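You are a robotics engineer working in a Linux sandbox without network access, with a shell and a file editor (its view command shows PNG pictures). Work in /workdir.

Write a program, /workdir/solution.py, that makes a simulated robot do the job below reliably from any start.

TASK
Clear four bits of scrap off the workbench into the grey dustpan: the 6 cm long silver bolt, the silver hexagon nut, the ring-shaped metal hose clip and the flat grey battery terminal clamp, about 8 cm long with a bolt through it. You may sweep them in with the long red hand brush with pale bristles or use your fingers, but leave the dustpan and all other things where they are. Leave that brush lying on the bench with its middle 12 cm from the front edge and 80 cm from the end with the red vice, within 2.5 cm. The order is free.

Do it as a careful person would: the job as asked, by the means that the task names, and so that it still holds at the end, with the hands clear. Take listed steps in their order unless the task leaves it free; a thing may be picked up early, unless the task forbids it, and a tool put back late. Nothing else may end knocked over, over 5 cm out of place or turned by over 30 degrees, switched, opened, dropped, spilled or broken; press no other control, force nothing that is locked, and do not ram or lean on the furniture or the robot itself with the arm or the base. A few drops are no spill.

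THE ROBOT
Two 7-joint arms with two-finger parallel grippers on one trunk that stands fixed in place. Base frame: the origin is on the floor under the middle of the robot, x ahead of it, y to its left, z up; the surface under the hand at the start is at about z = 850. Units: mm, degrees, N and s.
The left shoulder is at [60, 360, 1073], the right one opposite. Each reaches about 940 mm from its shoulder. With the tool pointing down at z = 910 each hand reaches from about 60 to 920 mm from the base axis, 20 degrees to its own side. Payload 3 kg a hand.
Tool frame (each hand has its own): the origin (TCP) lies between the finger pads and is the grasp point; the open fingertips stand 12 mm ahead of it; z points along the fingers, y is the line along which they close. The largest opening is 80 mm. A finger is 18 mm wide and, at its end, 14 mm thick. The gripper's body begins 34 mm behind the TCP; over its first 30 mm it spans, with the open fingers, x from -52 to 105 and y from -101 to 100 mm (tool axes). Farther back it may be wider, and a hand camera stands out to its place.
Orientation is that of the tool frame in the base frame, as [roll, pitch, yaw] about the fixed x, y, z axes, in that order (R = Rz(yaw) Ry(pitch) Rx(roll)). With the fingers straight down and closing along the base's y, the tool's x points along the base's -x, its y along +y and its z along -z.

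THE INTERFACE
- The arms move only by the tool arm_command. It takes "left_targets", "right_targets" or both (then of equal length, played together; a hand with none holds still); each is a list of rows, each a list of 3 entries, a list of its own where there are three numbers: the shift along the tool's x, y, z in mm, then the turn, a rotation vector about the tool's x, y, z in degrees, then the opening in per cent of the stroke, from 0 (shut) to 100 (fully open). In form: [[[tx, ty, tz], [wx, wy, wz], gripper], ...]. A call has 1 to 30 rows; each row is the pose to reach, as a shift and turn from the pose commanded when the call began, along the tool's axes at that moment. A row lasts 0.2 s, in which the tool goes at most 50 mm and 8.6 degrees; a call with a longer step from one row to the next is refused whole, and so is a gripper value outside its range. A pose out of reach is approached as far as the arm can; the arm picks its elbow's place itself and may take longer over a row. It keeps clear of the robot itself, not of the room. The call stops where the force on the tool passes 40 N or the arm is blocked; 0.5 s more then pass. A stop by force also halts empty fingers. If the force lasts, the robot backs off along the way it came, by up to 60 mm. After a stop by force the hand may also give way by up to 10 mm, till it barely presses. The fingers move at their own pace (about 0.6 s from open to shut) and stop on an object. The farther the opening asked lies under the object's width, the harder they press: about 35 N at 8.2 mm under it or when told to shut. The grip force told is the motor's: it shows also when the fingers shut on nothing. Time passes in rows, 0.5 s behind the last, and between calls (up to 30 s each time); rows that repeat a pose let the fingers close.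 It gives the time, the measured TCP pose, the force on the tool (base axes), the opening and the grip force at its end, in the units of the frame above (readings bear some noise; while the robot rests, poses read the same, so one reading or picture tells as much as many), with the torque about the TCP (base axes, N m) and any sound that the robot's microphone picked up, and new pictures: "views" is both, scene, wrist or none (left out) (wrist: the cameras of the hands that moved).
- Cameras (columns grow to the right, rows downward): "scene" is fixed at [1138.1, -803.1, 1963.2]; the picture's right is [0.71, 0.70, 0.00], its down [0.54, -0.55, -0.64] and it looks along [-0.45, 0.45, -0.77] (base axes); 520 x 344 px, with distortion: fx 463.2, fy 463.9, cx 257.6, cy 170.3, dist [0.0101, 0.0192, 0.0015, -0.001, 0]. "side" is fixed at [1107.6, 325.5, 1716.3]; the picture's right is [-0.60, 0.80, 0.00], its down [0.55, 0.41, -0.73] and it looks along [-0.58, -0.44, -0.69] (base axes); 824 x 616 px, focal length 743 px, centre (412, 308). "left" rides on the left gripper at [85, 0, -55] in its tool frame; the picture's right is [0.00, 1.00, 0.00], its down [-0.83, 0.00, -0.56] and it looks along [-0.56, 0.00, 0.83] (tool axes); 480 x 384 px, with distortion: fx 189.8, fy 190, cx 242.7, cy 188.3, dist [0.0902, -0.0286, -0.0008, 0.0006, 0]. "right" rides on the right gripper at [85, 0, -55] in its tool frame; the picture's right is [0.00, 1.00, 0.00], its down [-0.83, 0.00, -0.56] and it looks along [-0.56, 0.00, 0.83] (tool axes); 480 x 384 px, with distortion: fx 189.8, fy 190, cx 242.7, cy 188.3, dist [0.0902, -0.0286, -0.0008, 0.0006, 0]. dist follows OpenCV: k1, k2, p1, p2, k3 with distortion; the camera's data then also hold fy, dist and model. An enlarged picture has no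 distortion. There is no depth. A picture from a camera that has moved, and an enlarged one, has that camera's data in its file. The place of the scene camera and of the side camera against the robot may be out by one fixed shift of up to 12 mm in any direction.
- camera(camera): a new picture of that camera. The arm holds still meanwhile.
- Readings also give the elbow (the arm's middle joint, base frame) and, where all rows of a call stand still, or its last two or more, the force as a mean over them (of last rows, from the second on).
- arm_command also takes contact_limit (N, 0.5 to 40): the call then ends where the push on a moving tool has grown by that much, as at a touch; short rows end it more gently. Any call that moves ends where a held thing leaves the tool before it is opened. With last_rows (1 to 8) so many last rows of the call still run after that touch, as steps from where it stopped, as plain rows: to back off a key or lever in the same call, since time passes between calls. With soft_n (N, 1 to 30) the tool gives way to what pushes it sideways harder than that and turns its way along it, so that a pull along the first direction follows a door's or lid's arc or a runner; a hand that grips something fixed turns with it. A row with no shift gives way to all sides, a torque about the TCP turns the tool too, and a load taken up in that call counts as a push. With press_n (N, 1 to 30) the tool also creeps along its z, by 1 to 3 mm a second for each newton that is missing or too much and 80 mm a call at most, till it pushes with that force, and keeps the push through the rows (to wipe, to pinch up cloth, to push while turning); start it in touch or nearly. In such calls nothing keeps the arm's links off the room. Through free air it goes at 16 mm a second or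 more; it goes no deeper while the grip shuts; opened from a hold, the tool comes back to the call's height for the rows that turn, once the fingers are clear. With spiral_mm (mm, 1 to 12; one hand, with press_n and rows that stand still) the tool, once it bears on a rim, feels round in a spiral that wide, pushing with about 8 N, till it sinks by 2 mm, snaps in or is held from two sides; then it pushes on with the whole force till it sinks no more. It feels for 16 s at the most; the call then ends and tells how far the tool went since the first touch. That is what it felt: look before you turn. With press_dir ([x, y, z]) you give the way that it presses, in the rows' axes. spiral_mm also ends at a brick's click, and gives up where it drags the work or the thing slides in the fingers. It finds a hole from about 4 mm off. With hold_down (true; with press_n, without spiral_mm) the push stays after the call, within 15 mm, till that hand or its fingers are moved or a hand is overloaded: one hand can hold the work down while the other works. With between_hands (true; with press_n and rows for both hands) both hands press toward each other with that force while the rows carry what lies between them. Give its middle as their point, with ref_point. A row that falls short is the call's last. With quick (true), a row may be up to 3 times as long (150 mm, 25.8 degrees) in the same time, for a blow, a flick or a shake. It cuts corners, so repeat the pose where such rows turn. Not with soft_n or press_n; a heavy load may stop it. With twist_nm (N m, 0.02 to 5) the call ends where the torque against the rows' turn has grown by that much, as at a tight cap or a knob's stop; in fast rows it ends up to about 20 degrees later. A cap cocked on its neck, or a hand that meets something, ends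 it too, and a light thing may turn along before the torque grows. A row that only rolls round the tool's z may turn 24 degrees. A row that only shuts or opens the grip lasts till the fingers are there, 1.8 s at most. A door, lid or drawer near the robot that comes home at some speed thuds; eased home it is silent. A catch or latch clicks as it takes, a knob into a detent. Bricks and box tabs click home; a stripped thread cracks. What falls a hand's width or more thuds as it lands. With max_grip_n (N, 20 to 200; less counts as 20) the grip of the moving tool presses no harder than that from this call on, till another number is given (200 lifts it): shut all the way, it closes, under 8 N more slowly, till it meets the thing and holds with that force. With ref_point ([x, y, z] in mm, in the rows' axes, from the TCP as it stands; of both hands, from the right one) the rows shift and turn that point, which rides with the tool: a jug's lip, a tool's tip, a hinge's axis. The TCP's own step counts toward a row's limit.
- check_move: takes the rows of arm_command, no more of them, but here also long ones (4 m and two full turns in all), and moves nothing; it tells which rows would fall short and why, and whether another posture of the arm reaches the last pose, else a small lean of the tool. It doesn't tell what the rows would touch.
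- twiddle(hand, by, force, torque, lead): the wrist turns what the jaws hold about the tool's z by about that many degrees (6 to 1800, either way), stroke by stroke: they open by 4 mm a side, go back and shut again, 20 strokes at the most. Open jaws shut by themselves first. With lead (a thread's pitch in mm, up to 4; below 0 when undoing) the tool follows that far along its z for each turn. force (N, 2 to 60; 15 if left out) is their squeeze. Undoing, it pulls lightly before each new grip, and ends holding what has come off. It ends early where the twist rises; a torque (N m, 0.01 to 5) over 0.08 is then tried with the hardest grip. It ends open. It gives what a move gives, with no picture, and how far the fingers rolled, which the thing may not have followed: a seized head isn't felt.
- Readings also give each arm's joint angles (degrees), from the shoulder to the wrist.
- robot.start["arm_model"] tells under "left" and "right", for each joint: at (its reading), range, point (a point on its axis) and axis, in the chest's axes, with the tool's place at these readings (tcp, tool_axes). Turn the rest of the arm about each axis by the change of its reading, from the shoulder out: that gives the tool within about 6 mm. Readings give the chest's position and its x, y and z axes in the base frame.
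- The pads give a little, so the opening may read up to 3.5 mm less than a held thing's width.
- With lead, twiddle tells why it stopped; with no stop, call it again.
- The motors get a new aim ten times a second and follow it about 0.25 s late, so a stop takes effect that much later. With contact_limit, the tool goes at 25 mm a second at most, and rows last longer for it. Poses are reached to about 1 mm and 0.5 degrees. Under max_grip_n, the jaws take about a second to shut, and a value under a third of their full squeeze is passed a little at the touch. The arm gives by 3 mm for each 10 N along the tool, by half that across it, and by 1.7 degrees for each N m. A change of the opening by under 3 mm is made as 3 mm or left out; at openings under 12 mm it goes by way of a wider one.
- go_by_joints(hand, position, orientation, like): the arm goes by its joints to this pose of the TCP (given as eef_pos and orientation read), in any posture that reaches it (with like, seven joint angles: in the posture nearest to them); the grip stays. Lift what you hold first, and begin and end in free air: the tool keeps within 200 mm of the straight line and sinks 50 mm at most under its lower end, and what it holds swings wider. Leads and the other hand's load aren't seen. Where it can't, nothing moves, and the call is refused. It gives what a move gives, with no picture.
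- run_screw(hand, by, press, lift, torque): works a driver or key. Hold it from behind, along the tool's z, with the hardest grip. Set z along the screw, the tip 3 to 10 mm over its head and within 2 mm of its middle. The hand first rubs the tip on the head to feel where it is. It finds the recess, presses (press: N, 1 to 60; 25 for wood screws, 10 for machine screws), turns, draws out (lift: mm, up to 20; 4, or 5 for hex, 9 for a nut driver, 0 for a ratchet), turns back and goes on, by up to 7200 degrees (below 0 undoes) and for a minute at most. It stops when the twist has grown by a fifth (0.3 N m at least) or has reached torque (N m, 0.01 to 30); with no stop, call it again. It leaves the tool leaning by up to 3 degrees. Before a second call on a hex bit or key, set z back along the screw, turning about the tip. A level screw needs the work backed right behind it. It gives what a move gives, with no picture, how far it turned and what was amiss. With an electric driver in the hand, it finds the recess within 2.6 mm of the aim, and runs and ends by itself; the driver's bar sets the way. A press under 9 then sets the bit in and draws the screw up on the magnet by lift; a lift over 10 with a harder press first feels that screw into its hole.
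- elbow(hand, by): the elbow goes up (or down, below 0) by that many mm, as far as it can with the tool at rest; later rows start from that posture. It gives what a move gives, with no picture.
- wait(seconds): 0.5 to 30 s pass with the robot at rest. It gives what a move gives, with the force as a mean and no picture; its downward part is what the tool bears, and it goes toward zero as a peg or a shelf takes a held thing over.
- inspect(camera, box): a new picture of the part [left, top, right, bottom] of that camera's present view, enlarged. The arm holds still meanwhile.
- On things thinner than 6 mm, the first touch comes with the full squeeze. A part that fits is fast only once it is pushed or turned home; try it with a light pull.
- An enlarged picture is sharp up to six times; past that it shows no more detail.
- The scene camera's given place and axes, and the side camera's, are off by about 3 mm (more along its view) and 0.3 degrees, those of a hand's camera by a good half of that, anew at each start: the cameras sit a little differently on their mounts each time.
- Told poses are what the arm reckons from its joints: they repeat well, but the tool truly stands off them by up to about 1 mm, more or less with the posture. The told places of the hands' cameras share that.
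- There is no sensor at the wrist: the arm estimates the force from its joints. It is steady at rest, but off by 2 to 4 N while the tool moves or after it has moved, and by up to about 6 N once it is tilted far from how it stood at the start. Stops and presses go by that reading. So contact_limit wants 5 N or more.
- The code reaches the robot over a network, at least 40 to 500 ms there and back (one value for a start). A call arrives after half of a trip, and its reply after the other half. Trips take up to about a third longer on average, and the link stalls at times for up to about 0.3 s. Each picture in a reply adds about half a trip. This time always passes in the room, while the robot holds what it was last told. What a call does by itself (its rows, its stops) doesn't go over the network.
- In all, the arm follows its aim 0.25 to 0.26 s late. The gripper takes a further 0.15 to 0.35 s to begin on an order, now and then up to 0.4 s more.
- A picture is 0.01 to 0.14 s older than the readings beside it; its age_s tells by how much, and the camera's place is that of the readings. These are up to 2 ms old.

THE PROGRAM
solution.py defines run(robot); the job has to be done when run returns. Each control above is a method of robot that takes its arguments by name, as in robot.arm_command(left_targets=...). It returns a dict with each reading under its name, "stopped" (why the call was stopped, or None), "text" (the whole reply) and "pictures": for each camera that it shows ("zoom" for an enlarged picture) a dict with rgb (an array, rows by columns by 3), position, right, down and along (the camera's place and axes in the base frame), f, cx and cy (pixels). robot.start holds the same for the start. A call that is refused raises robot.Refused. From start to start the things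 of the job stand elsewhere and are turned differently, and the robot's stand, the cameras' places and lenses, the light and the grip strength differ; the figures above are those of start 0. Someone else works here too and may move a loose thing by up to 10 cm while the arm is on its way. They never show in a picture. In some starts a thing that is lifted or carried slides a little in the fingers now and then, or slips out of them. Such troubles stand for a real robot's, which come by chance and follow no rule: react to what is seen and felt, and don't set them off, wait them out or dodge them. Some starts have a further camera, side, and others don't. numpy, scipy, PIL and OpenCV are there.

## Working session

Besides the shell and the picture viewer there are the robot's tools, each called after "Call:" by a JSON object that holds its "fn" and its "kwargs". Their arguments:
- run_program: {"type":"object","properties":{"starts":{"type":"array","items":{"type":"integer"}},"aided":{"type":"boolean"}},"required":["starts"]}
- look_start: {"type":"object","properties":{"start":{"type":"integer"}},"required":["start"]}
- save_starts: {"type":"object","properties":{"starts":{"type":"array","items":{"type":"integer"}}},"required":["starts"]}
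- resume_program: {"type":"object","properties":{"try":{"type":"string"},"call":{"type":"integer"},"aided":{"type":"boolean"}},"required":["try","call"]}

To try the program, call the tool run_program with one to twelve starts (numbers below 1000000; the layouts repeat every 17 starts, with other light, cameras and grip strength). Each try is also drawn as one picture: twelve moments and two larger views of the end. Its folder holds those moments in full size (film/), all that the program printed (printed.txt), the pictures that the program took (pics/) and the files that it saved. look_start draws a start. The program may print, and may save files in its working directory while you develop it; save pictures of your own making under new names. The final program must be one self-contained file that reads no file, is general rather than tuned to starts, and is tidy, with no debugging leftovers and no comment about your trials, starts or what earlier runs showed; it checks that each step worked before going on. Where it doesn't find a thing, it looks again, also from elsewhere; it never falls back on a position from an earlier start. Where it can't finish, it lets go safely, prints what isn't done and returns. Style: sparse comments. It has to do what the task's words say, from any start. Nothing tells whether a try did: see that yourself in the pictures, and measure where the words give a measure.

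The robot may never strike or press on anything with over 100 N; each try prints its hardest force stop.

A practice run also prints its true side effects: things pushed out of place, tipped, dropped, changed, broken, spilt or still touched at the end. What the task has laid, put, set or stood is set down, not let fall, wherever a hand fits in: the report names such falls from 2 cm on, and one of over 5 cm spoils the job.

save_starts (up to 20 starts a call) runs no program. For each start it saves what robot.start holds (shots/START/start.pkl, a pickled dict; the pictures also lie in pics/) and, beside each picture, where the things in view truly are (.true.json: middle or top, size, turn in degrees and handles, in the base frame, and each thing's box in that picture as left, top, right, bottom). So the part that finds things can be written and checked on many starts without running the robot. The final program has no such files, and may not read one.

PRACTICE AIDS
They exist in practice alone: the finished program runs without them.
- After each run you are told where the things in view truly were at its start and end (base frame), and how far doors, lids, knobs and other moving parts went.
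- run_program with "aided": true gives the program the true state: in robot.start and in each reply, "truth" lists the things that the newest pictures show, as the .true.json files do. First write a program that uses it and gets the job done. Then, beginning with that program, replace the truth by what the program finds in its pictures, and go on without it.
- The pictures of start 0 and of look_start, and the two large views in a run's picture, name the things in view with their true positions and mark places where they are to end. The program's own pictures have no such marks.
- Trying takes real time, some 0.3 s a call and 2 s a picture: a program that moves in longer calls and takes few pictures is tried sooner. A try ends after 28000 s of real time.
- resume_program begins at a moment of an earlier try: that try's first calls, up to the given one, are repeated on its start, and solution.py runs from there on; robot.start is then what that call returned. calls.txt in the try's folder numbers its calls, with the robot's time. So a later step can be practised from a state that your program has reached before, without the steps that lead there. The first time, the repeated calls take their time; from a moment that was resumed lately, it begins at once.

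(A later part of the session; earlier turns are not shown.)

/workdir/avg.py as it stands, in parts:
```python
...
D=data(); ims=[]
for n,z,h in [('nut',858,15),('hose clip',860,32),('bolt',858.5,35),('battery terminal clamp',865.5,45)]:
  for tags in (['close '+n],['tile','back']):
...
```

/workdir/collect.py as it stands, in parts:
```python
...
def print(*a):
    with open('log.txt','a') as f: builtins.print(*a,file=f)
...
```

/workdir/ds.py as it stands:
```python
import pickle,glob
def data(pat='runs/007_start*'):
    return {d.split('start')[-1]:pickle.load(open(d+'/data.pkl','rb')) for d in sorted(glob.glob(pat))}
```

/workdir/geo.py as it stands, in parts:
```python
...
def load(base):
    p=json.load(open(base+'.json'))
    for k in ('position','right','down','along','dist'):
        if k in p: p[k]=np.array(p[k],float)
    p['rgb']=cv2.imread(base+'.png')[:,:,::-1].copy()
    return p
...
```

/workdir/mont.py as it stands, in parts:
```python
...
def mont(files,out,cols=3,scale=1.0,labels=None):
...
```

View /workdir/pics/b_all.png

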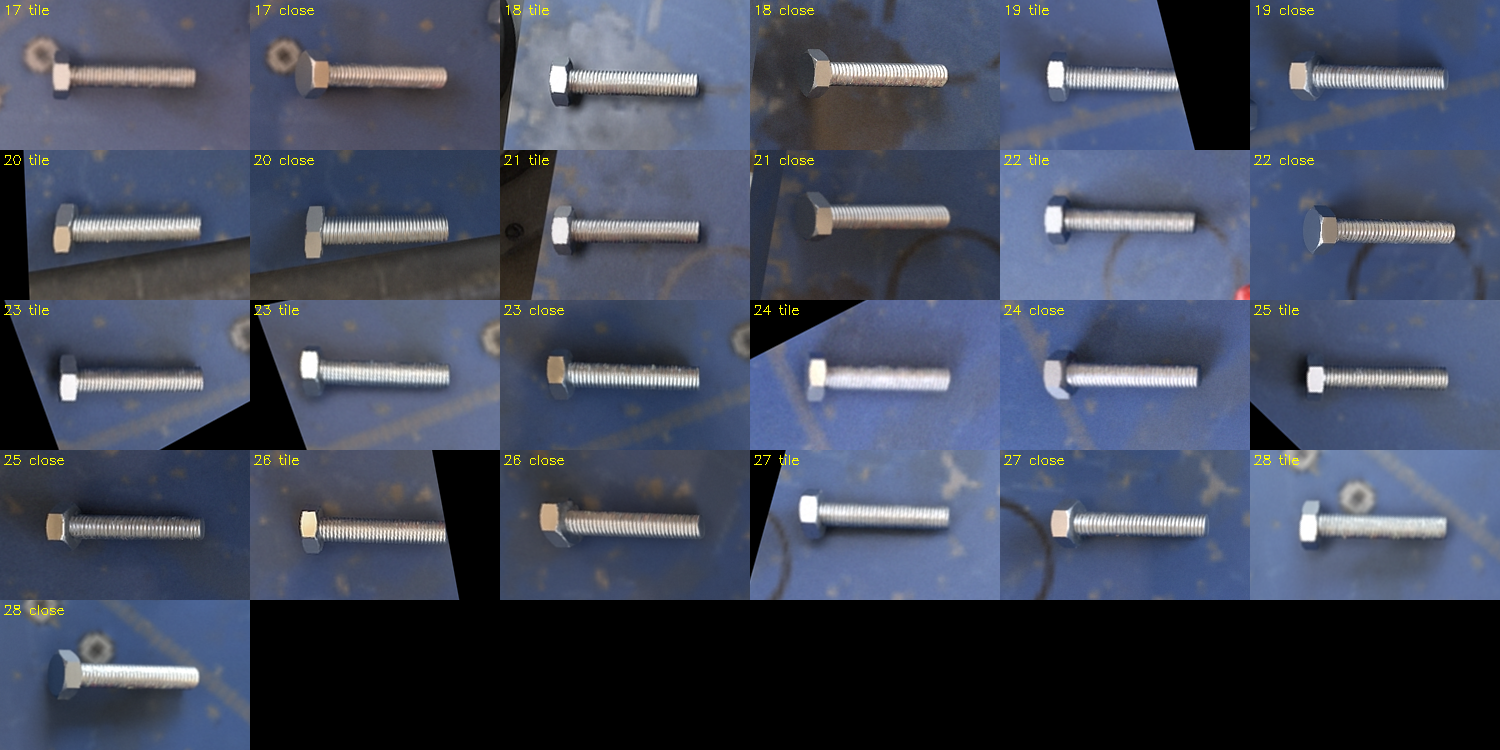

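View /workdir/pics/c_all.png

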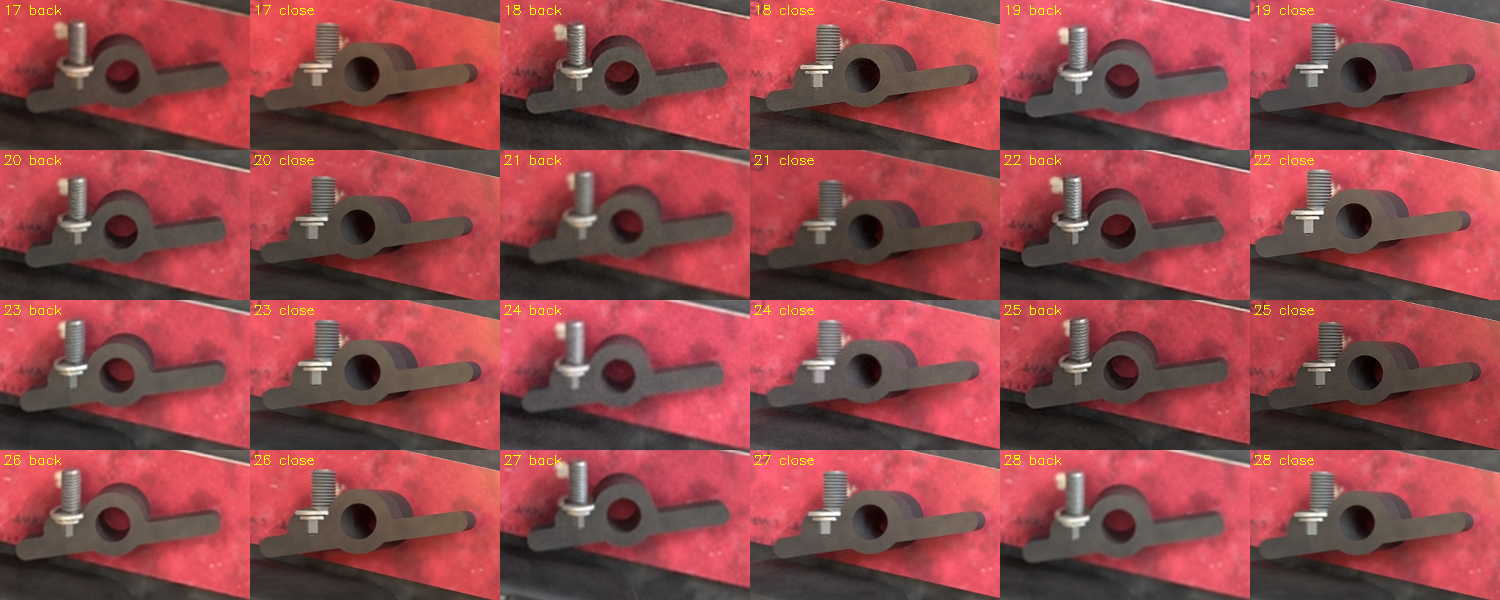

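```bash
cd /workdir && cat > vision.py <<'EOF'
from dataclasses import dataclass

import cv2
import numpy as np
from scipy import fft, ndimage, optimize

BENCH = 850.0


def wrap(angle):
    return (angle + 180) % 360 - 180


def turn(angle):
    c, s = np.cos(np.radians(angle)), np.sin(np.radians(angle))
    return np.array([[c, -s], [s, c]])


def heights(z, count):
    return np.tile(np.broadcast_to(z, 2), (count, 1))


def line(*corners, z, step=1.0):
    """Edge points [x, y, outward normal, foot, top] along a counter-clockwise chain of corners."""
    points = []
    for a, b in zip(np.array(corners[:-1], float), np.array(corners[1:], float)):
        n = max(1, round(np.linalg.norm(b - a) / step))
        points += [[*(a + (b - a) * (k + 0.5) / n), np.degrees(np.arctan2(*(b - a)[::-1])) - 90] for k in range(n)]
    return np.c_[points, heights(z, len(points))]


def arc(centre, radius, z, first=0, last=360, step=1.0, hole=False):
    a = np.arange(first, last, np.degrees(step / radius))
    return np.c_[centre[0] + radius * np.cos(np.radians(a)), centre[1] + radius * np.sin(np.radians(a)),
                 a + 180 * hole, heights(z, len(a))]


def mirrored(edges):
    return edges * [1, -1, -1, 1, 1]


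def both_sides(*edges):
    return np.vstack([*edges, *map(mirrored, edges)])


@dataclass(eq=False)
class Shape:
    name: str
    parts: list
    sweep: tuple = (360, 5)
    res: float = 0.5


HEXAGON = [turn(a) @ [9.7, 0] for a in range(0, 361, 60)]
NUT = Shape('nut', [line(*HEXAGON, z=8), arc((0, 0), 4.25, 8, step=0.7)], sweep=(60, 10))
CLIP = Shape('hose clip', [arc((0, 0), 20.5, 10),
                           line((-8, -21), (-8, -28), (8, -28), (8.5, -26.5), (14.5, -26.5), (14.5, -22), (8.5, -22), z=10)], sweep=(360, 6))
BOLT = Shape('bolt', [line((-19, -4.4), (27, -4.4), z=7), line((27, 4.4), (-19, 4.4), z=7), line((28.5, -3), (28.5, 3), z=7),
                      np.vstack([line((-29, 6), (-29, -6), z=13), both_sides(line((-22.5, 5), (-22.5, 8), z=13))])], res=1.0)
CZ = (0, 12.5)
CLAMP = Shape('clamp', [arc((-1.5, -1), 6.8, CZ, hole=True),
                        np.vstack([arc((-1.5, -1), 12.3, CZ, -140, -15), arc((-1.5, -1), 12.3, CZ, 45, 115)]),
                        np.vstack([line((12, -2.8), (35, -6.4), z=CZ), arc((35.5, -2), 4.4, CZ, -98, 82), line((36, 2.4), (10, 6.4), z=CZ)]),
                        np.vstack([line((-8, 9.2), (-34, 13), z=CZ), arc((-34.5, 8.6), 4.4, CZ, 82, 262),
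                                   line((-22.5, -8), (-22.5, -20), (-15, -20), (-15, -10), z=8)])], sweep=(360, 4), res=0.8)


def project(pic, points):
    q = points - pic['position']
    depth = np.maximum(q @ pic['along'], 1)
    x, y = np.clip(q @ pic['right'] / depth, -1.6, 1.6), np.clip(q @ pic['down'] / depth, -1.6, 1.6)
    k1, k2, p1, p2, k3 = pic.get('dist', np.zeros(5))
    r2 = x * x + y * y
    k = 1 + r2 * (k1 + r2 * (k2 + r2 * k3))
    x, y = x * k + 2 * p1 * x * y + p2 * (r2 + 2 * x * x), y * k + p1 * (r2 + 2 * y * y) + 2 * p2 * x * y
    return pic['cx'] + pic['f'] * x, pic['cy'] + pic.get('fy', pic['f']) * y


def blur(image, sigma):
    if np.iscomplexobj(image):
        return blur(image.real, sigma) + 1j * blur(image.imag, sigma)
    return cv2.GaussianBlur(np.ascontiguousarray(image), (0, 0), sigma)


def top_view(pic, corner, size, z, res):
    """The picture as seen from above on the plane at z (rows along x), and where it has data."""
    x, y = np.meshgrid(*[c + res * np.arange(n) for c, n in zip(corner, size)], indexing='ij')
    u, v = project(pic, np.dstack([x, y, np.full(x.shape, float(z))]))
    rows, columns = pic['rgb'].shape[:2]
    shrink = res * pic['f'] / np.linalg.norm(pic['position'] - [x.mean(), y.mean(), z])
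    rgb = blur(pic['rgb'].astype('f4'), max(0.45 * shrink, 0.1))
    view = cv2.remap(rgb, u.astype('f4'), v.astype('f4'), cv2.INTER_CUBIC, borderMode=cv2.BORDER_REPLICATE)
    return view.clip(0, 255), (u > 2) & (v > 2) & (u < columns - 3) & (v < rows - 3)

PAR = dict(hp=2.0, pre=0.6, k=12, floor=1.0, post=1.0, q=50, log=0, hpw=1)

def edge_field(view, seen, red=False):
    """Crisp edges as complex numbers: twice the normal's angle, and a strength that levels off at 1."""
    if red:
        detail = 255 * np.clip((view[..., :1] - view[..., 1:].max(-1, keepdims=True)) / (view[..., :1] + 20) - 0.15, 0, 0.3)[..., 0]
    else:
        if PAR['log']: view = (100 + PAR['log']) * np.log(view + PAR['log'])
        detail = blur(view, PAR['pre']) - PAR['hpw'] * blur(view, PAR['hp'])
    gx, gy = (np.atleast_3d(cv2.Sobel(detail, cv2.CV_32F, *d)) / 8 for d in ((0, 1), (1, 0)))
    edges = blur(((gx + 1j * gy) ** 2).mean(-1), 0.7)
    floor = 30 if red else PAR['k'] * np.percentile(np.abs(edges[seen]), PAR['q']) + PAR['floor']
    return blur(edges / (np.abs(edges) + floor) * seen, PAR['post']).astype('c8')


def match(pic, shape, centre, half, base=BENCH, count=3):
    """The best fits of the shape in a rectangle on the bench: (score, x, y, yaw)."""
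    res = shape.res
    edges = np.vstack(shape.parts)
    part = np.repeat(np.arange(len(shape.parts)), [len(p) for p in shape.parts])
    weight = 1 / np.sqrt(np.bincount(part))[part]
    weight /= weight.sum()
    rim = np.hypot(*edges[:, :2].T).max() + 4 * res
    size = [fft.next_fast_len(int(2 * (h + rim) / res)) for h in half]
    corner = np.array(centre[:2]) - res * np.array(size) / 2
    fields = {}
    for z in np.unique(edges[:, 3:]):
        view, seen = top_view(pic, corner, size, base + z, res)
        if not seen.any():
            return []
        fields[z] = edge_field(view, seen, shape.name == 'brush')

    def levels(pose):
        """A wall that faces the camera shows its foot as the outline, any other its top."""
        normal = np.radians(edges[:, 2] + pose[2])
        facing = np.c_[np.cos(normal), np.sin(normal)] @ (pic['position'][:2] - pose[:2]) > 0
        return np.where(facing, edges[:, 3], edges[:, 4])

    spectra = {z: fft.fft2(f) for z, f in fields.items()}
    best, best_yaw = np.full(size, -1.0), np.zeros(size)
    for yaw in np.arange(0, *shape.sweep):
        cells = np.round(edges[:, :2] @ turn(yaw).T / res).astype(int)
        values = weight * np.exp(2j * np.radians(edges[:, 2] + yaw))
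        level = levels(np.r_[centre[:2], yaw])
        total = 0
        for z, spectrum in spectra.items():
            template = np.zeros(size, 'c8')
            np.add.at(template, tuple(cells[level == z].T), values[level == z])
            total = total + spectrum * fft.fft2(template).conj()
        score = fft.ifft2(total).real
        best_yaw[score > best] = yaw
        best = np.maximum(best, score)

    def part_scores(pose):
        cells = (edges[:, :2] @ turn(pose[2]).T + pose[:2] - corner) / res
        level = levels(pose)
        found = np.zeros(len(edges), complex)
        for z, f in fields.items():
            found[level == z] = ndimage.map_coordinates(f, cells[level == z].T, order=1)
        return np.bincount(part, (found * np.exp(-2j * np.radians(edges[:, 2] + pose[2]))).real) / np.bincount(part)

    r = int(rim / res)
    inner = np.zeros(size, bool)
    inner[r:-r, r:-r] = True
    peaks = np.argwhere(inner & (best == ndimage.maximum_filter(best, 15)))
    fits = []
    for i, j in peaks[np.argsort(-best[tuple(peaks.T)])[:count]]:
        pose = np.r_[corner + res * np.array([i, j]), best_yaw[i, j]]
        simplex = pose + np.vstack([np.zeros(3), np.diag([res, res, shape.sweep[1] / 2])])
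        pose = optimize.minimize(lambda p: -part_scores(p) @ np.bincount(part, weight), pose, method='Nelder-Mead',
                                 options=dict(initial_simplex=simplex, xatol=0.1, fatol=0.002)).x
        scores = part_scores(pose)
        fits.append((np.prod(np.maximum(scores, 0.02)) ** (1 / len(scores)), *pose, scores))
    return sorted(fits, key=lambda f: -f[0])
EOF
cat > ev.py <<'EOF'
import os; os.environ['OMP_NUM_THREADS']='1'; os.environ['OPENBLAS_NUM_THREADS']='1'
import sys,time; from ds import *; from vision import *; import vision, geo
cv2.setNumThreads(1)
from multiprocessing import Pool
S={'nut':NUT,'hose clip':CLIP,'bolt':BOLT,'battery terminal clamp':CLAMP}
for a in sys.argv[1:]:
    k,v=a.split('=')
    if k=='s': S={n:x for n,x in S.items() if x.name[-4:] in v.split(',') or x.name in v.split(',')}
    elif k=='res':
        for x in S.values(): x.res=float(v)
    else: PAR[k]=float(v)
D=data()
def one(s):
    out=[]
    for p in D[s]:
        if p['tag'] not in ('tile','back') and not p['tag'].startswith('close'): continue
        c=geo.onz(p,240,192,858); close=p['tag'].startswith('close')
        half=(45,45) if close else (95,115)
        for n,sh in S.items():
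            t=p['things'][n]; xy=t[:2]+(turn(t[3])@[0,4] if n=='hose clip' else 0)
            fits=match(p,sh,c,half,base=t[2],count=5)
            u,v=project(p,np.r_[xy,858]); m=p['f']/350*{'nut':12,'hose clip':28,'bolt':30}.get(n,40)
            vis=m<u<480-m and m<v<384-m and (np.abs(xy-c[:2])<half).all()
            tr=[f for f in fits if np.hypot(*(np.array(f[1:3])-xy))<8]
            if vis: out.append((n,'T',p['tag'][:4],s,*(tr[0] if tr else (0,0,0,0,0)), (np.array(tr[0][1:3])-xy,wrap((tr[0][3]-t[3])*360/sh.sweep[0])*sh.sweep[0]/360) if tr else None))
            out+=[(n,'F',p['tag'][:4],s,*f,None) for f in fits if np.hypot(*(np.array(f[1:3])-xy))>30]
    return out
if __name__=='__main__':
    t0=time.time(); R=sum(Pool(2).map(one,list(D)),[]); print(sys.argv[1:],'time',round(time.time()-t0))
    for n in S:
        for tag in ('tile','back','clos'):
            T=sorted([r for r in R if r[:3]==(n,'T',tag)],key=lambda r:r[4]); F=sorted([r for r in R if r[:3]==(n,'F',tag)],key=lambda r:-r[4])
            print(' ',n[:7],tag,'T',[round(float(r[4]),2) for r in T[:3]+T[-1:]], (T[0][3]+str(np.round(T[0][8],2))) if T else '','yaw',max([abs(r[9][1]) for r in T if r[9]],default=0).__round__(1),'xy',max([np.hypot(*r[9][0]) for r in T if r[9]],default=0).__round__(1),'| F',[round(float(r[4]),2) for r in F[:3]],*((F[0][3],np.round(F[0][5:7]),np.round(F[0][8],2)) if F else ''))
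EOF
python ev.py s=bolt,clamp; python ev.py s=bolt,clamp log=30 q=25 hp=3;  python ev.py s=bolt,clamp log=30 q=25 hpw=0 k=4 floor=20
```

```text
['s=bolt,clamp'] time 90
  bolt tile T [0.38, 0.59, 0.59, 0.79] 26[0.88 0.86 0.06 0.47] yaw 4.1 xy 3.8 | F [0.5, 0.49, 0.48] 27 [706.   9.] [0.63 0.4  0.77 0.32]
  bolt back T []  yaw 0 xy 0 | F [0.48, 0.48, 0.44] 17 [ 830. -614.] [0.69 0.81 0.15 0.66]
  bolt clos T [0.33, 0.53, 0.55, 0.75] 23[0.95 0.81 0.61 0.03] yaw 178.6 xy 6.0 | F [0.42, 0.42, 0.4] 27 [644.  44.] [0.31 0.28 0.74 0.5 ]
  battery tile T []  yaw 0 xy 0 | F [0.44, 0.38, 0.37] 20 [375. -27.] [0.69 0.34 0.43 0.37]
  battery back T [0.28, 0.3, 0.3, 0.53] 17[0.34 0.4  0.14 0.32] yaw 2.3 xy 4.6 | F [0.31, 0.31, 0.3] 22 [ 759. -628.] [0.12 0.42 0.65 0.28]
  battery clos T [0.33, 0.33, 0.34, 0.37] 24[0.18 0.53 0.4  0.32] yaw 2.5 xy 3.8 | F [0.31, 0.29, 0.27] 26 [461.  58.] [0.1  0.44 0.64 0.33]
['s=bolt,clamp', 'log=30', 'q=25', 'hp=3'] time 90
  bolt tile T [0.4, 0.66, 0.66, 0.84] 26[0.96 0.94 0.05 0.62] yaw 3.7 xy 3.8 | F [0.55, 0.54, 0.54] 23 [560. 212.] [0.47 0.59 0.53 0.6 ]
  bolt back T []  yaw 0 xy 0 | F [0.58, 0.5, 0.5] 17 [ 829. -614.] [0.71 0.88 0.29 0.61]
  bolt clos T [0.53, 0.56, 0.57, 0.84] 25[0.95 0.97 0.64 0.14] yaw 2.8 xy 5.2 | F [0.48, 0.47, 0.42] 25 [584. -47.] [0.42 0.35 0.63 0.56]
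  battery tile T []  yaw 0 xy 0 | F [0.52, 0.42, 0.41] 20 [375. -27.] [0.74 0.61 0.43 0.38]
  battery back T [0.51, 0.51, 0.53, 0.67] 17[0.63 0.66 0.3  0.53] yaw 3.3 xy 4.6 | F [0.35, 0.35, 0.34] 19 [ 843. -216.] [0.19 0.45 0.48 0.38]
  battery clos T [0.45, 0.46, 0.46, 0.49] 18[0.25 0.66 0.51 0.48] yaw 3.5 xy 3.7 | F [0.38, 0.37, 0.34] 26 [459. 114.] [0.32 0.36 0.43 0.4 ]
['s=bolt,clamp', 'log=30', 'q=25', 'hpw=0', 'k=4', 'floor=20'] time 82
  bolt tile T [0.35, 0.6, 0.61, 0.78] 26[0.9  0.88 0.03 0.55] yaw 2.9 xy 3.6 | F [0.5, 0.49, 0.48] 19 [708.  55.] [0.63 0.32 0.79 0.38]
  bolt back T []  yaw 0 xy 0 | F [0.56, 0.56, 0.55] 25 [820. -30.] [0.36 0.83 0.67 0.47]
  bolt clos T [0.45, 0.46, 0.49, 0.78] 27[0.92 0.91 0.47 0.1 ] yaw 3.4 xy 5.1 | F [0.42, 0.41, 0.4] 27 [645.  43.] [0.42 0.23 0.65 0.5 ]
  battery tile T []  yaw 0 xy 0 | F [0.41, 0.4, 0.37] 20 [375. -26.] [0.7  0.28 0.45 0.34]
  battery back T [0.58, 0.59, 0.59, 0.65] 17[0.63 0.74 0.42 0.6 ] yaw 3.6 xy 4.6 | F [0.37, 0.37, 0.36] 20 [ 767. -186.] [0.27 0.47 0.44 0.34]
  battery clos T [0.48, 0.49, 0.49, 0.53] 22[0.27 0.69 0.54 0.52] yaw 3.0 xy 3.8 | F [0.27, 0.26, 0.26] 20 [331. -15.] [0.15 0.32 0.42 0.25]
```

```bash
cd /workdir && cat > ev2.py <<'EOF'
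import os; os.environ['OMP_NUM_THREADS']='1'; os.environ['OPENBLAS_NUM_THREADS']='1'
import sys,time,pickle; from ds import *; from vision import *; import vision, geo
cv2.setNumThreads(1)
from multiprocessing import Pool
PAR.update(log=30,q=25,hp=3)
D=data()
def one(s):
    out=[]
    for k,p in enumerate(D[s]):
        if p['tag'] not in ('tile','back') and not p['tag'].startswith('close'): continue
        c=geo.onz(p,240,192,858); close=p['tag'].startswith('close')
        half=(45,45) if close else (95,115)
        t=p['things']['bolt']
        for f in match(p,BOLT,c,half,count=5):
            d=np.hypot(*(np.array(f[1:3])-t[:2]))
            if d<8 or d>30: out.append((s,k,p['tag'][:4],d<8,f))
    return out
if __name__=='__main__':
    pickle.dump(sum(Pool(2).map(one,list(D)),[]),open('boltc.pkl','wb'))
EOF
python ev2.py; cat > ev3.py <<'EOF'
import pickle; from ds import *; from vision import *
D=data(); C=pickle.load(open('boltc.pkl','rb'))
def patch(p,f,xs,ys,z=858):
    x,y=np.meshgrid(xs,ys); P=np.dstack([x,y])@turn(f[3]).T+f[1:3]
    u,v=project(p,np.dstack([P,np.full(x.shape,z)]))
    return cv2.remap(p['rgb'].astype('f4'),u.astype('f4'),v.astype('f4'),cv2.INTER_CUBIC).clip(0,255)
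rows=[]
for s,k,tag,true,f in C:
    p=D[s][k]
    g=np.log(patch(p,f,np.arange(-19,27,.25),np.arange(-3,3.1,.5))[...,0]+30); g-=g.mean(1,keepdims=True)
    F=(np.abs(np.fft.rfft(g*np.hanning(g.shape[1]),1024))**2).mean(0); fr=np.fft.rfftfreq(1024,.25)
    band=(fr>.5)&(fr<.72); ref=(fr>.3)&(fr<.9)
    pk=F[band].max()/np.median(F[ref]); pitch=1/fr[band][F[band].argmax()]
    xs,ys=np.arange(-19,36,1.),np.arange(-10,10.1,1)
    v=np.log(cv2.GaussianBlur(patch(p,f,np.arange(-19,36,.5),np.arange(-10,10.1,.5))[...,0],(0,0),1.5)[::2,::2]+30)
    m=(np.abs(ys)[:,None]<4.5)&(xs<28.5)
    cc=np.corrcoef(v.ravel(),m.ravel())[0,1]
    rows.append((tag,true,s,f[0],pk,pitch,cc,*f[1:3]))
for tag in ('tile','clos'):
    print(tag,'TRUE'); 
    for r in rows:
        if r[0]==tag and r[1]: print('  ',r[2],np.round(r[3:7],2))
Fs=[r for r in rows if not r[1]]
for key,n in ((3,'score'),(4,'pk'),(6,'cc')):
    print('FALSE by',n)
    for r in sorted([r for r in Fs if r[3]>.25],key=lambda r:-r[key])[:5]: print('  ',r[0],r[2],np.round(r[3:],2))
EOF
python ev3.py
```

```text
tile TRUE
   17 [ 0.69 72.46  1.5   0.74]
   18 [ 0.78 63.78  1.54  0.62]
   19 [  0.33 214.2    1.52   0.8 ]
   19 [  0.3  185.1    1.52   0.48]
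   20 [  0.84 330.47   1.5    0.84]
   21 [ 0.81 77.41  1.51  0.74]
   22 [  0.68 101.84   1.54   0.71]
   23 [  0.72 136.99   1.51   0.54]
   23 [  0.66 290.15   1.54   0.73]
   24 [ 0.82 48.39  1.5   0.89]
   24 [ 0.29 30.93  1.51  0.54]
   25 [  0.67 123.55   1.48   0.64]
   26 [  0.32 147.95   1.51   0.43]
   26 [  0.4  222.52   1.51   0.68]
   27 [  0.66 196.04   1.54   0.65]
   28 [0.82 9.03 1.51 0.8 ]
clos TRUE
   17 [  0.56 164.16   1.46   0.87]
   17 [ 0.28 15.91  1.5   0.27]
   18 [  0.68 159.06   1.45   0.93]
   19 [  0.57 282.8    1.56   0.85]
   19 [ 0.29 58.55  1.53  0.37]
   20 [  0.84 354.23   1.49   0.88]
   21 [  0.69 397.07   1.47   0.89]
   22 [  0.57 263.68   1.46   0.9 ]
   23 [  0.58 264.02   1.57   0.88]
   24 [  0.77 109.33   1.54   0.87]
   25 [  0.53 112.44   1.56   0.8 ]
   26 [  0.63 275.43   1.57   0.9 ]
   27 [  0.57 333.44   1.55   0.88]
   28 [ 0.73 81.06  1.45  0.86]
FALSE by score
   back 17 [ 5.8000e-01  3.8500e+00  1.6100e+00 -6.0000e-02  8.2937e+02 -6.1370e+02]
   tile 23 [ 5.5000e-01  1.7000e+00  1.8200e+00 -9.0000e-02  5.5968e+02  2.1218e+02]
   tile 23 [5.4000e-01 2.6800e+00 1.9800e+00 1.4000e-01 5.5651e+02 2.7316e+02]
   tile 28 [5.4000e-01 2.1200e+00 1.6800e+00 2.6000e-01 5.8840e+02 2.7972e+02]
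   tile 21 [5.3000e-01 2.3600e+00 1.9800e+00 2.6000e-01 4.7429e+02 2.2510e+02]
FALSE by pk
   back 19 [ 3.000e-01  1.003e+01  1.980e+00  1.300e-01  8.625e+02 -1.705e+02]
   back 19 [ 3.6000e-01  9.9300e+00  1.6100e+00 -2.8000e-01  8.1902e+02 -1.4036e+02]
   back 25 [ 3.5000e-01  9.3300e+00  1.8400e+00 -2.9000e-01  8.1534e+02 -8.2390e+01]
   tile 18 [2.6000e-01 8.6400e+00 1.8600e+00 1.7000e-01 7.2465e+02 3.9253e+02]
   back 22 [ 3.5000e-01  8.6200e+00  1.8700e+00 -1.7000e-01  8.2956e+02 -3.4212e+02]
FALSE by cc
   tile 26 [ 2.5000e-01  1.9700e+00  1.9800e+00  6.5000e-01  7.0438e+02 -1.9160e+01]
   back 23 [ 2.6000e-01  2.4500e+00  1.7400e+00  6.4000e-01  6.9284e+02 -4.9600e+02]
   back 23 [ 2.5000e-01  2.8500e+00  1.6000e+00  6.4000e-01  6.9499e+02 -5.0720e+02]
   back 25 [ 2.5000e-01  2.2300e+00  1.5900e+00  6.2000e-01  7.4232e+02 -4.9670e+02]
   back 19 [ 3.0000e-01  1.8000e+00  1.3900e+00  6.2000e-01  7.4726e+02 -6.1812e+02]
```

```bash
cd /workdir && python - <<'EOF'
import re
s=open('vision.py').read()
s=s.replace("\n\n\ndef project","""
PAN = Shape('dustpan', [line((171, -119), (171, 119), z=1, step=4), line((125, -112), (125, 112), z=1, step=4),
                        both_sides(line((-42, 0), (-42, 120), (10, 121), z=48, step=4), line((35, 121), (65, 121), z=36, step=4), line((125, 121), (170, 121), z=1, step=4)),
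                        both_sides(line((-50, 12.5), (-160, 12.5), z=55, step=4), arc((-159, 0), 12, 55, 90, 180, step=4))], sweep=(360, 3), res=2.0)
BRUSH = Shape('brush', [both_sides(line((142, 0), (142, 12), (95, 17.5), (-18, 17.5), (-18, 11), z=58, step=3)),
                        both_sides(line((-22, 10.5), (-134, 11.5), (-142, 4), (-142, 0), z=68, step=3))], sweep=(360, 2), res=2.0)


def project""",1)
s=s.replace("hp=2.0, pre=0.6, k=12, floor=1.0, post=1.0, q=50, log=0","hp=3.0, pre=0.6, k=12, floor=1.0, post=1.0, q=25, log=30")
open('vision.py','w').write(s)
EOF
cat > ev4.py <<'EOF'
import os; os.environ['OMP_NUM_THREADS']='1'; os.environ['OPENBLAS_NUM_THREADS']='1'
import sys,time,pickle; from ds import *; from vision import *; import vision, geo
cv2.setNumThreads(1)
from multiprocessing import Pool
for a in sys.argv[1:]:
    k,v=a.split('='); PAR[k]=float(v)
D=data()
def one(s):
    out=[]
    for p in D[s]:
        for tag,sh,n,c,half in (('pan',PAN,'dustpan',(p['front']+150,-350),(200,260)),('panz',PAN,'dustpan',p['things']['dustpan'],(60,60)),('brush',BRUSH,'hand brush',(p['front']+150,300),(200,260)),('scene',PAN,'dustpan',(550,-200),(250,500)),('scene',BRUSH,'hand brush',(550,100),(250,500))):
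            if p['tag']!=tag: continue
            t=p['things'][n]; fs=match(p,sh,c,half,count=4)
            f=fs[0]; F=[g[0] for g in fs if np.hypot(*(np.array(g[1:3])-f[1:3]))>40 or abs(wrap(g[3]-f[3]))>20]
            out.append((tag,sh.name,s,f[0],(np.array(f[1:3])-t[:2])@turn(t[3]),wrap(f[3]-t[3]),f[4],max(F,default=0)))
    return out
if __name__=='__main__':
    R=sum(Pool(2).map(one,list(D)),[])
    for r in sorted(R,key=lambda r:r[:2]): print(*r[:3],round(r[3],2),np.round(r[4],1),round(r[5],1),np.round(r[6],2),round(r[7],2))
EOF
python ev4.py
cat > v2.py <<'EOF'
from ds import *; from mont import mont
D=data()
mont([p['rgb'][:,:,::-1] for s in list(D)[:6] for p in D[s] if p['tag'] in ('panz','brush')],'pics/pb.png',4,0.8)
EOF
python v2.py
```

```text
brush brush 17 0.82 [0.  0.8] 0.1 [0.79 0.84] 0.12
brush brush 18 0.83 [-3.   0.5] 0.2 [0.81 0.86] 0.34
brush brush 19 0.81 [ 2.  -2.1] -0.2 [0.79 0.83] 0.34
brush brush 20 0.82 [-2.  -2.2] -0.1 [0.79 0.86] 0.34
brush brush 21 0.83 [-1.   2.7] 0.0 [0.79 0.86] 0.34
brush brush 22 0.82 [0.  2.6] 0.4 [0.8  0.85] 0.33
brush brush 23 0.8 [ 1.6 -2.3] -0.2 [0.75 0.85] 0.39
brush brush 24 0.83 [2.1 0.5] 0.4 [0.8  0.85] 0.34
brush brush 25 0.8 [ 3.  -3.1] -0.2 [0.76 0.84] 0.39
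brush brush 26 0.82 [ 2.1 -0.5] -0.3 [0.77 0.86] 0.34
brush brush 27 0.82 [-0.9 -0.1] 0.2 [0.8  0.84] 0.27
brush brush 28 0.76 [-1.  -2.2] -0.4 [0.72 0.81] 0.33
pan dustpan 17 0.71 [-2.6  1.1] -0.0 [0.63 0.83 0.65 0.74] 0.3
pan dustpan 18 0.7 [-2.4  0.3] -0.0 [0.68 0.85 0.68 0.6 ] 0.22
pan dustpan 19 0.75 [-2.  -1.3] 0.1 [0.72 0.8  0.74 0.73] 0.43
pan dustpan 20 0.7 [0.2 0.2] 0.2 [0.42 0.94 0.8  0.78] 0.3
pan dustpan 21 0.65 [ 3.  -1.8] -0.0 [0.37 0.85 0.72 0.79] 0.18
pan dustpan 22 0.73 [-1.   0.3] 0.3 [0.47 0.95 0.8  0.78] 0.31
pan dustpan 23 0.75 [ 0.  -2.5] -0.0 [0.56 0.94 0.72 0.84] 0.32
pan dustpan 24 0.63 [-1.4  0.8] 0.0 [0.56 0.7  0.65 0.62] 0.18
pan dustpan 25 0.69 [-2.6  2.3] -0.3 [0.66 0.77 0.63 0.72] 0.34
pan dustpan 26 0.72 [-2.2 -2.1] 0.6 [0.47 0.92 0.76 0.82] 0.36
pan dustpan 27 0.7 [-0.8  6. ] -0.3 [0.69 0.81 0.65 0.68] 0.34
pan dustpan 28 0.68 [-0.4 -1.7] -0.1 [0.39 0.91 0.78 0.77] 0.21
panz dustpan 17 0.77 [-2.   0.6] -0.0 [0.73 0.88 0.71 0.77] 0.19
panz dustpan 18 0.79 [-1.9 -0.2] -0.1 [0.83 0.92 0.76 0.67] 0.22
panz dustpan 19 0.82 [-2.  -2.2] 0.1 [0.84 0.87 0.79 0.79] 0.47
panz dustpan 20 0.81 [0.  1.2] 0.0 [0.67 0.97 0.82 0.82] 0.2
panz dustpan 21 0.79 [ 3.8 -1.7] -0.1 [0.65 0.96 0.75 0.84] 0.19
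panz dustpan 22 0.81 [-0.6  0.9] 0.4 [0.64 0.97 0.81 0.83] 0.2
panz dustpan 23 0.79 [-1.  -1.4] 0.0 [0.68 0.96 0.73 0.84] 0.19
panz dustpan 24 0.77 [-1.3  0.2] 0.0 [0.76 0.86 0.75 0.71] 0.3
panz dustpan 25 0.77 [-2.1  2.6] -0.3 [0.79 0.85 0.71 0.75] 0.2
panz dustpan 26 0.8 [-2.8 -1.7] 0.6 [0.63 0.95 0.79 0.86] 0.25
panz dustpan 27 0.79 [-1.1  6. ] -0.3 [0.81 0.89 0.72 0.75] 0.2
panz dustpan 28 0.78 [-1.9 -0.7] 0.0 [0.57 0.95 0.82 0.81] 0.23
scene brush 17 0.55 [-1.6 -7.8] -176.4 [0.71 0.42] 0.11
scene brush 18 0.72 [-3.9 -5.3] 0.5 [0.65 0.79] 0.31
scene brush 19 0.18 [583.  137.7] -173.7 [0.1  0.34] 0.1
scene brush 20 0.66 [ 9.9 -3.6] 0.9 [0.64 0.67] 0.37
scene brush 21 0.54 [-3.2 -8.9] -177.9 [0.69 0.42] 0.13
scene brush 22 0.55 [13.  -9.5] 1.6 [0.49 0.62] 0.34
scene brush 23 0.53 [ -0.5 -10.7] -175.4 [0.7  0.41] 0.11
scene brush 24 0.67 [-6.9 -0.5] 0.9 [0.58 0.79] 0.32
scene brush 25 0.64 [-6.1 -2.3] 0.5 [0.59 0.68] 0.14
scene brush 26 0.73 [ 9.1 -3. ] 1.2 [0.65 0.81] 0.31
scene brush 27 0.52 [-0.8 -7.5] 2.1 [0.38 0.71] 0.3
scene brush 28 0.72 [-5.  -7.1] 1.1 [0.64 0.8 ] 0.12
scene dustpan 17 0.7 [-3.8  1.1] 0.6 [0.72 0.88 0.67 0.57] 0.41
scene dustpan 18 0.51 [2.6 9. ] 0.3 [0.24 0.61 0.6  0.79] 0.36
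scene dustpan 19 0.5 [8.1 0.6] 0.2 [0.2  0.67 0.69 0.65] 0.41
scene dustpan 20 0.79 [-1.3 -6.4] -0.2 [0.69 0.97 0.75 0.8 ] 0.27
scene dustpan 21 0.77 [ 2.3 -6.9] -0.5 [0.57 0.96 0.75 0.85] 0.34
scene dustpan 22 0.71 [ 1.2 -9.2] 0.2 [0.48 0.96 0.71 0.76] 0.26
scene dustpan 23 0.63 [  6.8 -10.2] 0.1 [0.51 0.84 0.59 0.62] 0.24
scene dustpan 24 0.57 [2.5 1.5] -0.1 [0.48 0.59 0.44 0.87] 0.29
scene dustpan 25 0.67 [-4.2  6.5] 0.6 [0.76 0.89 0.54 0.54] 0.31
scene dustpan 26 0.71 [ 3.8 -4.4] 0.4 [0.54 0.95 0.67 0.72] 0.34
scene dustpan 27 0.64 [-5.  10.4] 0.1 [0.7  0.55 0.55 0.8 ] 0.23
scene dustpan 28 0.6 [  5.9 -10.4] 0.2 [0.29 0.91 0.64 0.78] 0.22
```

View /workdir/pics/pb.png

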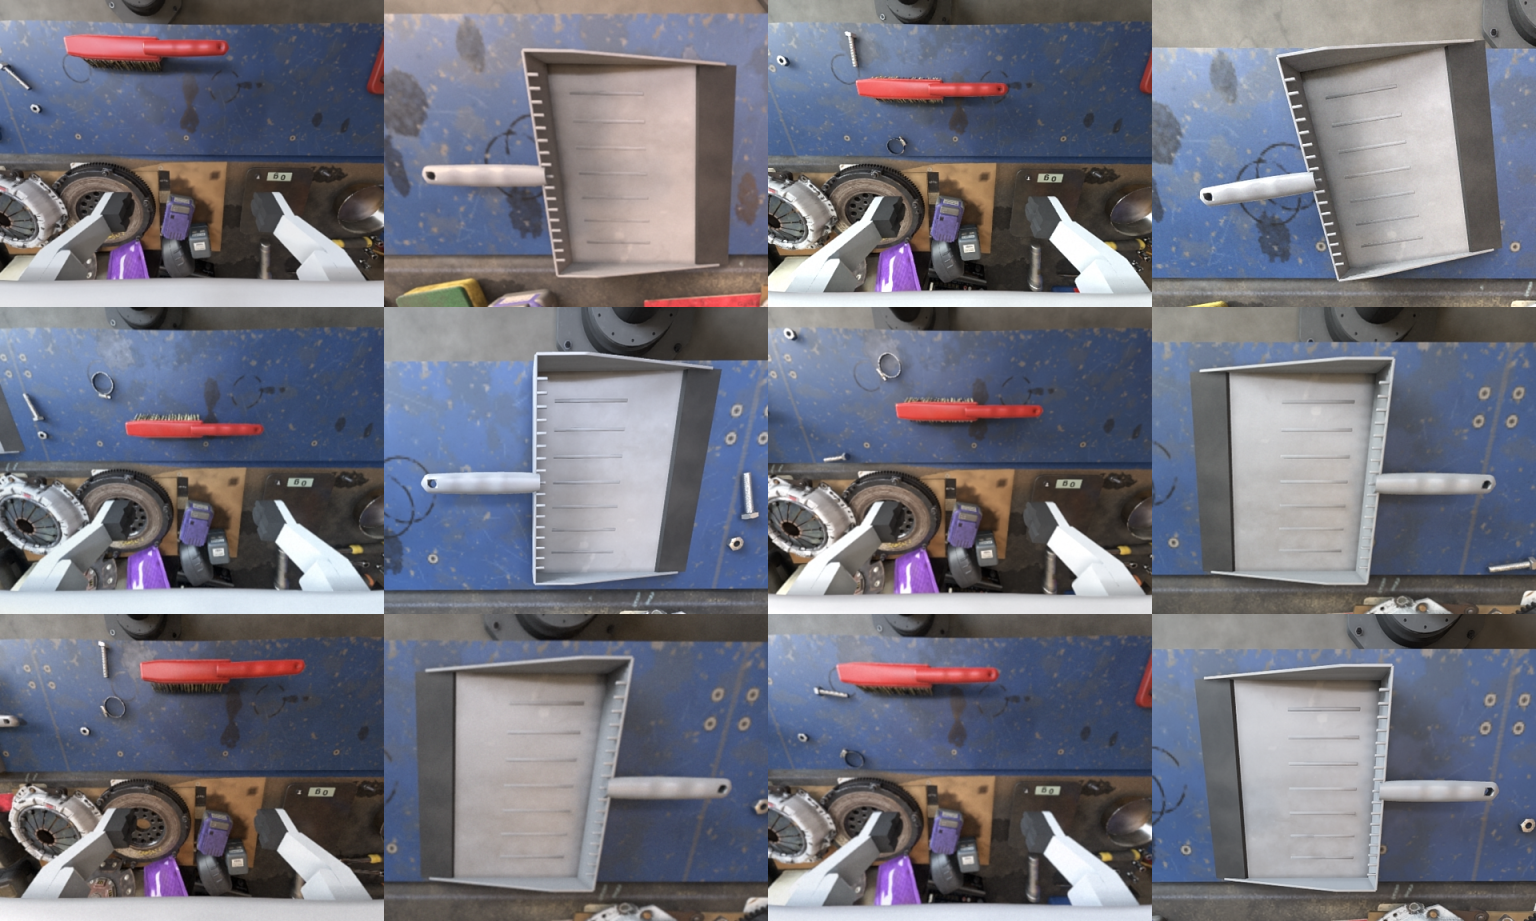

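```bash
cd /workdir && cat > v3.py <<'EOF'
from ds import *; from mont import mont; from vision import *
D=data(); ims=[];lab=[]
for s in list(D)[:12:2]:
    for p in D[s]:
        if p['tag'] in ('bench','end'):
            v,seen=top_view(p,(250,450),(200,250),850,3.0); v=(v*seen[...,None]).astype('u1')[:,:,::-1]
            b=(v[...,0].astype(float)-v[...,2])/(v[...,0].astype(float)+v[...,2]+20)
            ims+= [np.ascontiguousarray(v), np.clip(128+b*400,0,255).astype('u1')]; lab+=[f"{s} {p['tag']} {p['front']:.0f} {p['end']:.0f}",'']
mont(ims,'pics/be.png',4,1.3,lab)
EOF
python v3.py
```

```text
(no output)
```

View /workdir/pics/be.png

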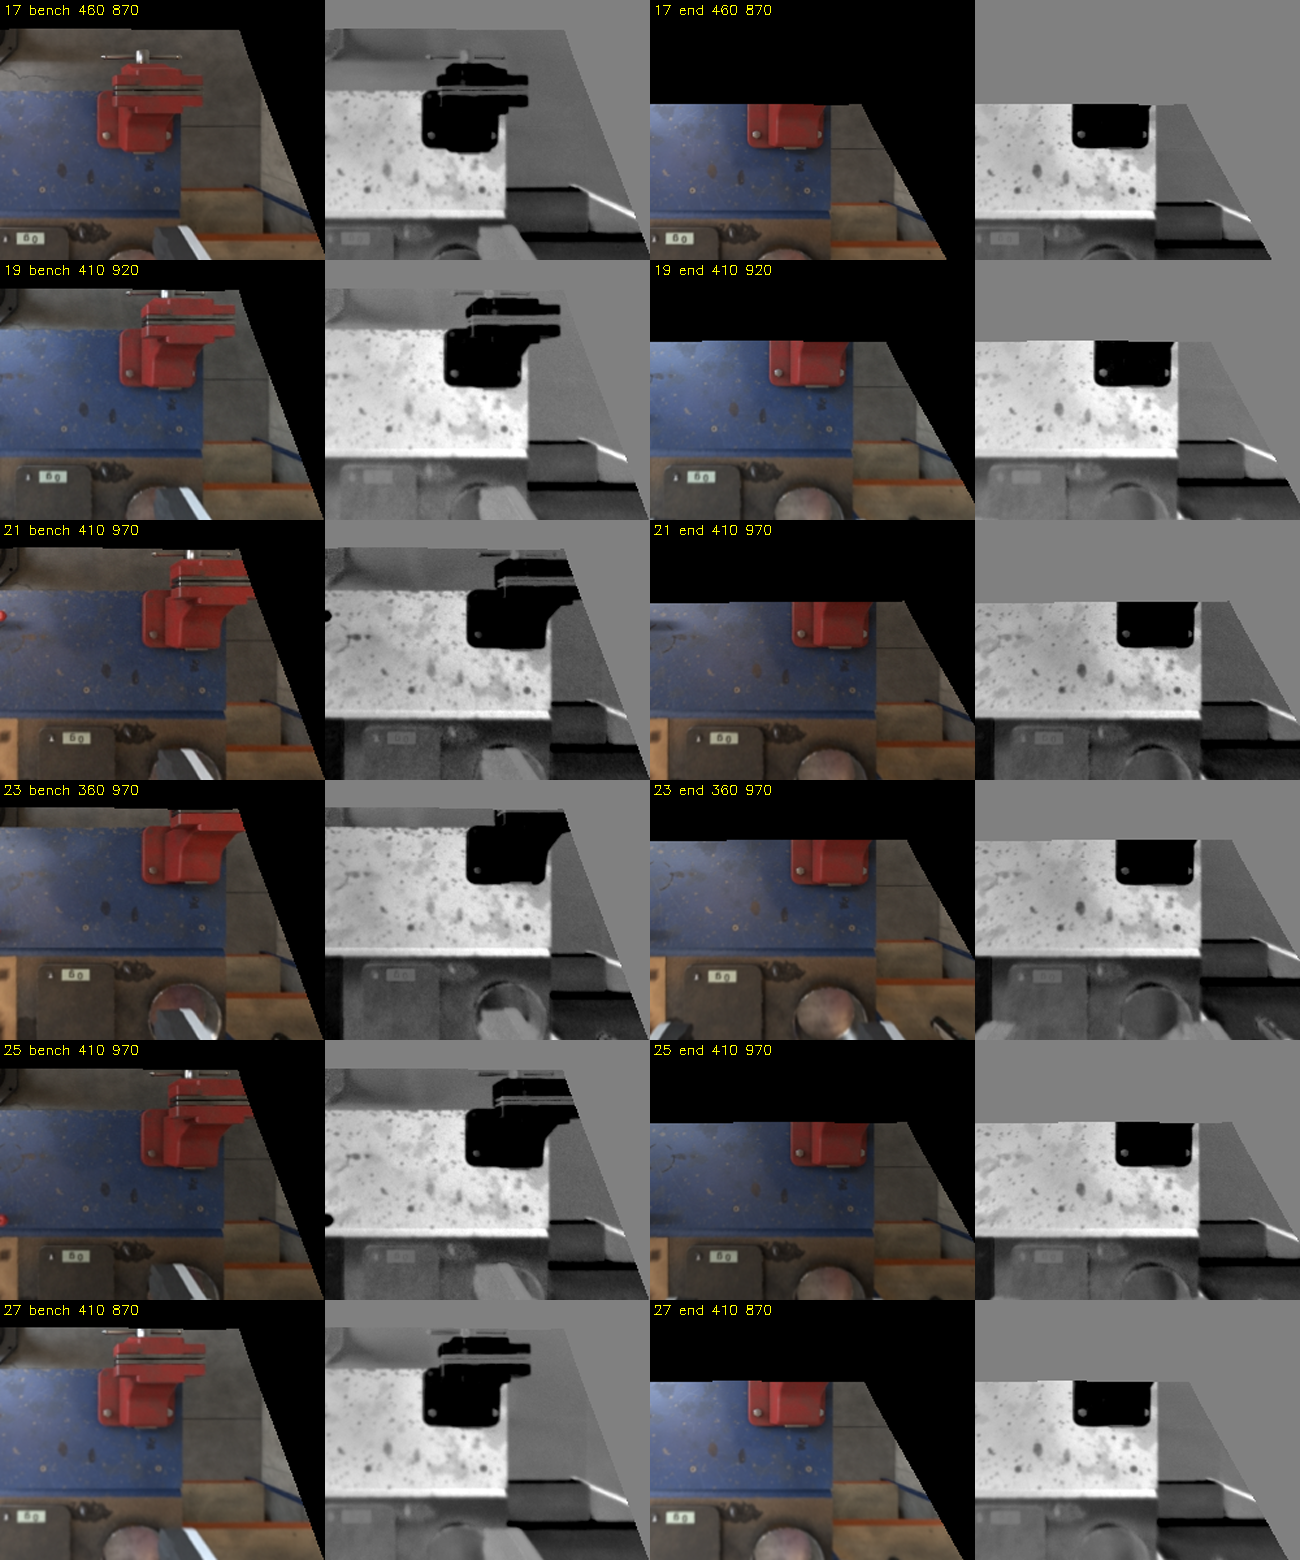

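```bash
cd /workdir && cat > ev5.py <<'EOF'
from ds import *; from vision import *
def paint_edge(pic, axis, xs, ys, rising):
    corner = np.array([xs[0], ys[0]])
    view, seen = top_view(pic, corner, [int(b - a) for a, b in (xs, ys)], BENCH, 1.0)
    blue = (view[..., 2] - view[..., 0]) / (view[..., 2] + view[..., 0] + 20)
    profile = np.median(blue, 1 - axis) * (1 if rising else -1)
    valid = ndimage.minimum_filter1d(seen.mean(1 - axis), 25, mode='constant') > 0.8
    step = ndimage.gaussian_filter1d(profile, 12, order=1) * 30 * valid
    if step.max() < 0.06: return None
    slope = ndimage.gaussian_filter1d(profile, 2, order=1)
    near = np.abs(np.arange(len(step)) - step.argmax()) < 10
    return corner[axis] + np.where(near, slope, -1).argmax(), step.max().round(2)
D=data()
for s in D:
    P={p['tag']:p for p in D[s]}; f,e=P['end']['front'],P['end']['end']
    r=[paint_edge(P['bench'],0,(280,560),(450,650),True), paint_edge(P['brush'],0,(f-60,f+60),(e-900,e-600),True),paint_edge(P['bench'],1,(f+200,f+280),(650,1150),False),paint_edge(P['end'],1,(f+200,f+280),(e-60,e+60),False)]
    print(s,f,e,[(round(a[0]-b),float(a[1])) if a else None for a,b in zip(r,(f,f,e,e))])
EOF
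python ev5.py
```

```text
17 460.0 870.0 [(-1, 0.1599999964237213), (-1, 0.10000000149011612), (-5, 0.3799999952316284), (-4, 0.3199999928474426)]
18 410.0 870.0 [(0, 0.23000000417232513), (0, 0.12999999523162842), (4, 0.3100000023841858), (4, 0.3199999928474426)]
19 410.0 920.0 [(-1, 0.2199999988079071), (-2, 0.15000000596046448), (-3, 0.3199999928474426), (-3, 0.3199999928474426)]
20 360.0 920.0 [(-3, 0.20999999344348907), (-2, 0.15000000596046448), (2, 0.3199999928474426), (2, 0.33000001311302185)]
21 410.0 970.0 [(1, 0.20999999344348907), (1, 0.14000000059604645), (0, 0.3199999928474426), (0, 0.3199999928474426)]
22 410.0 870.0 [(1, 0.20999999344348907), (2, 0.10999999940395355), (-1, 0.30000001192092896), (-1, 0.3100000023841858)]
23 360.0 970.0 [(-2, 0.20000000298023224), (-3, 0.17000000178813934), (0, 0.3100000023841858), (0, 0.3199999928474426)]
24 410.0 920.0 [(0, 0.23000000417232513), (0, 0.1599999964237213), (-4, 0.3100000023841858), (-4, 0.3199999928474426)]
25 410.0 970.0 [(1, 0.23999999463558197), (0, 0.20999999344348907), (-4, 0.3199999928474426), (-4, 0.3199999928474426)]
26 460.0 970.0 [(0, 0.15000000596046448), (1, 0.20000000298023224), (-4, 0.38999998569488525), (-3, 0.3199999928474426)]
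27 410.0 870.0 [(-3, 0.20999999344348907), (-2, 0.11999999731779099), (-1, 0.30000001192092896), (0, 0.3100000023841858)]
28 360.0 920.0 [(0, 0.20999999344348907), (0, 0.14000000059604645), (1, 0.33000001311302185), (1, 0.3199999928474426)]
```

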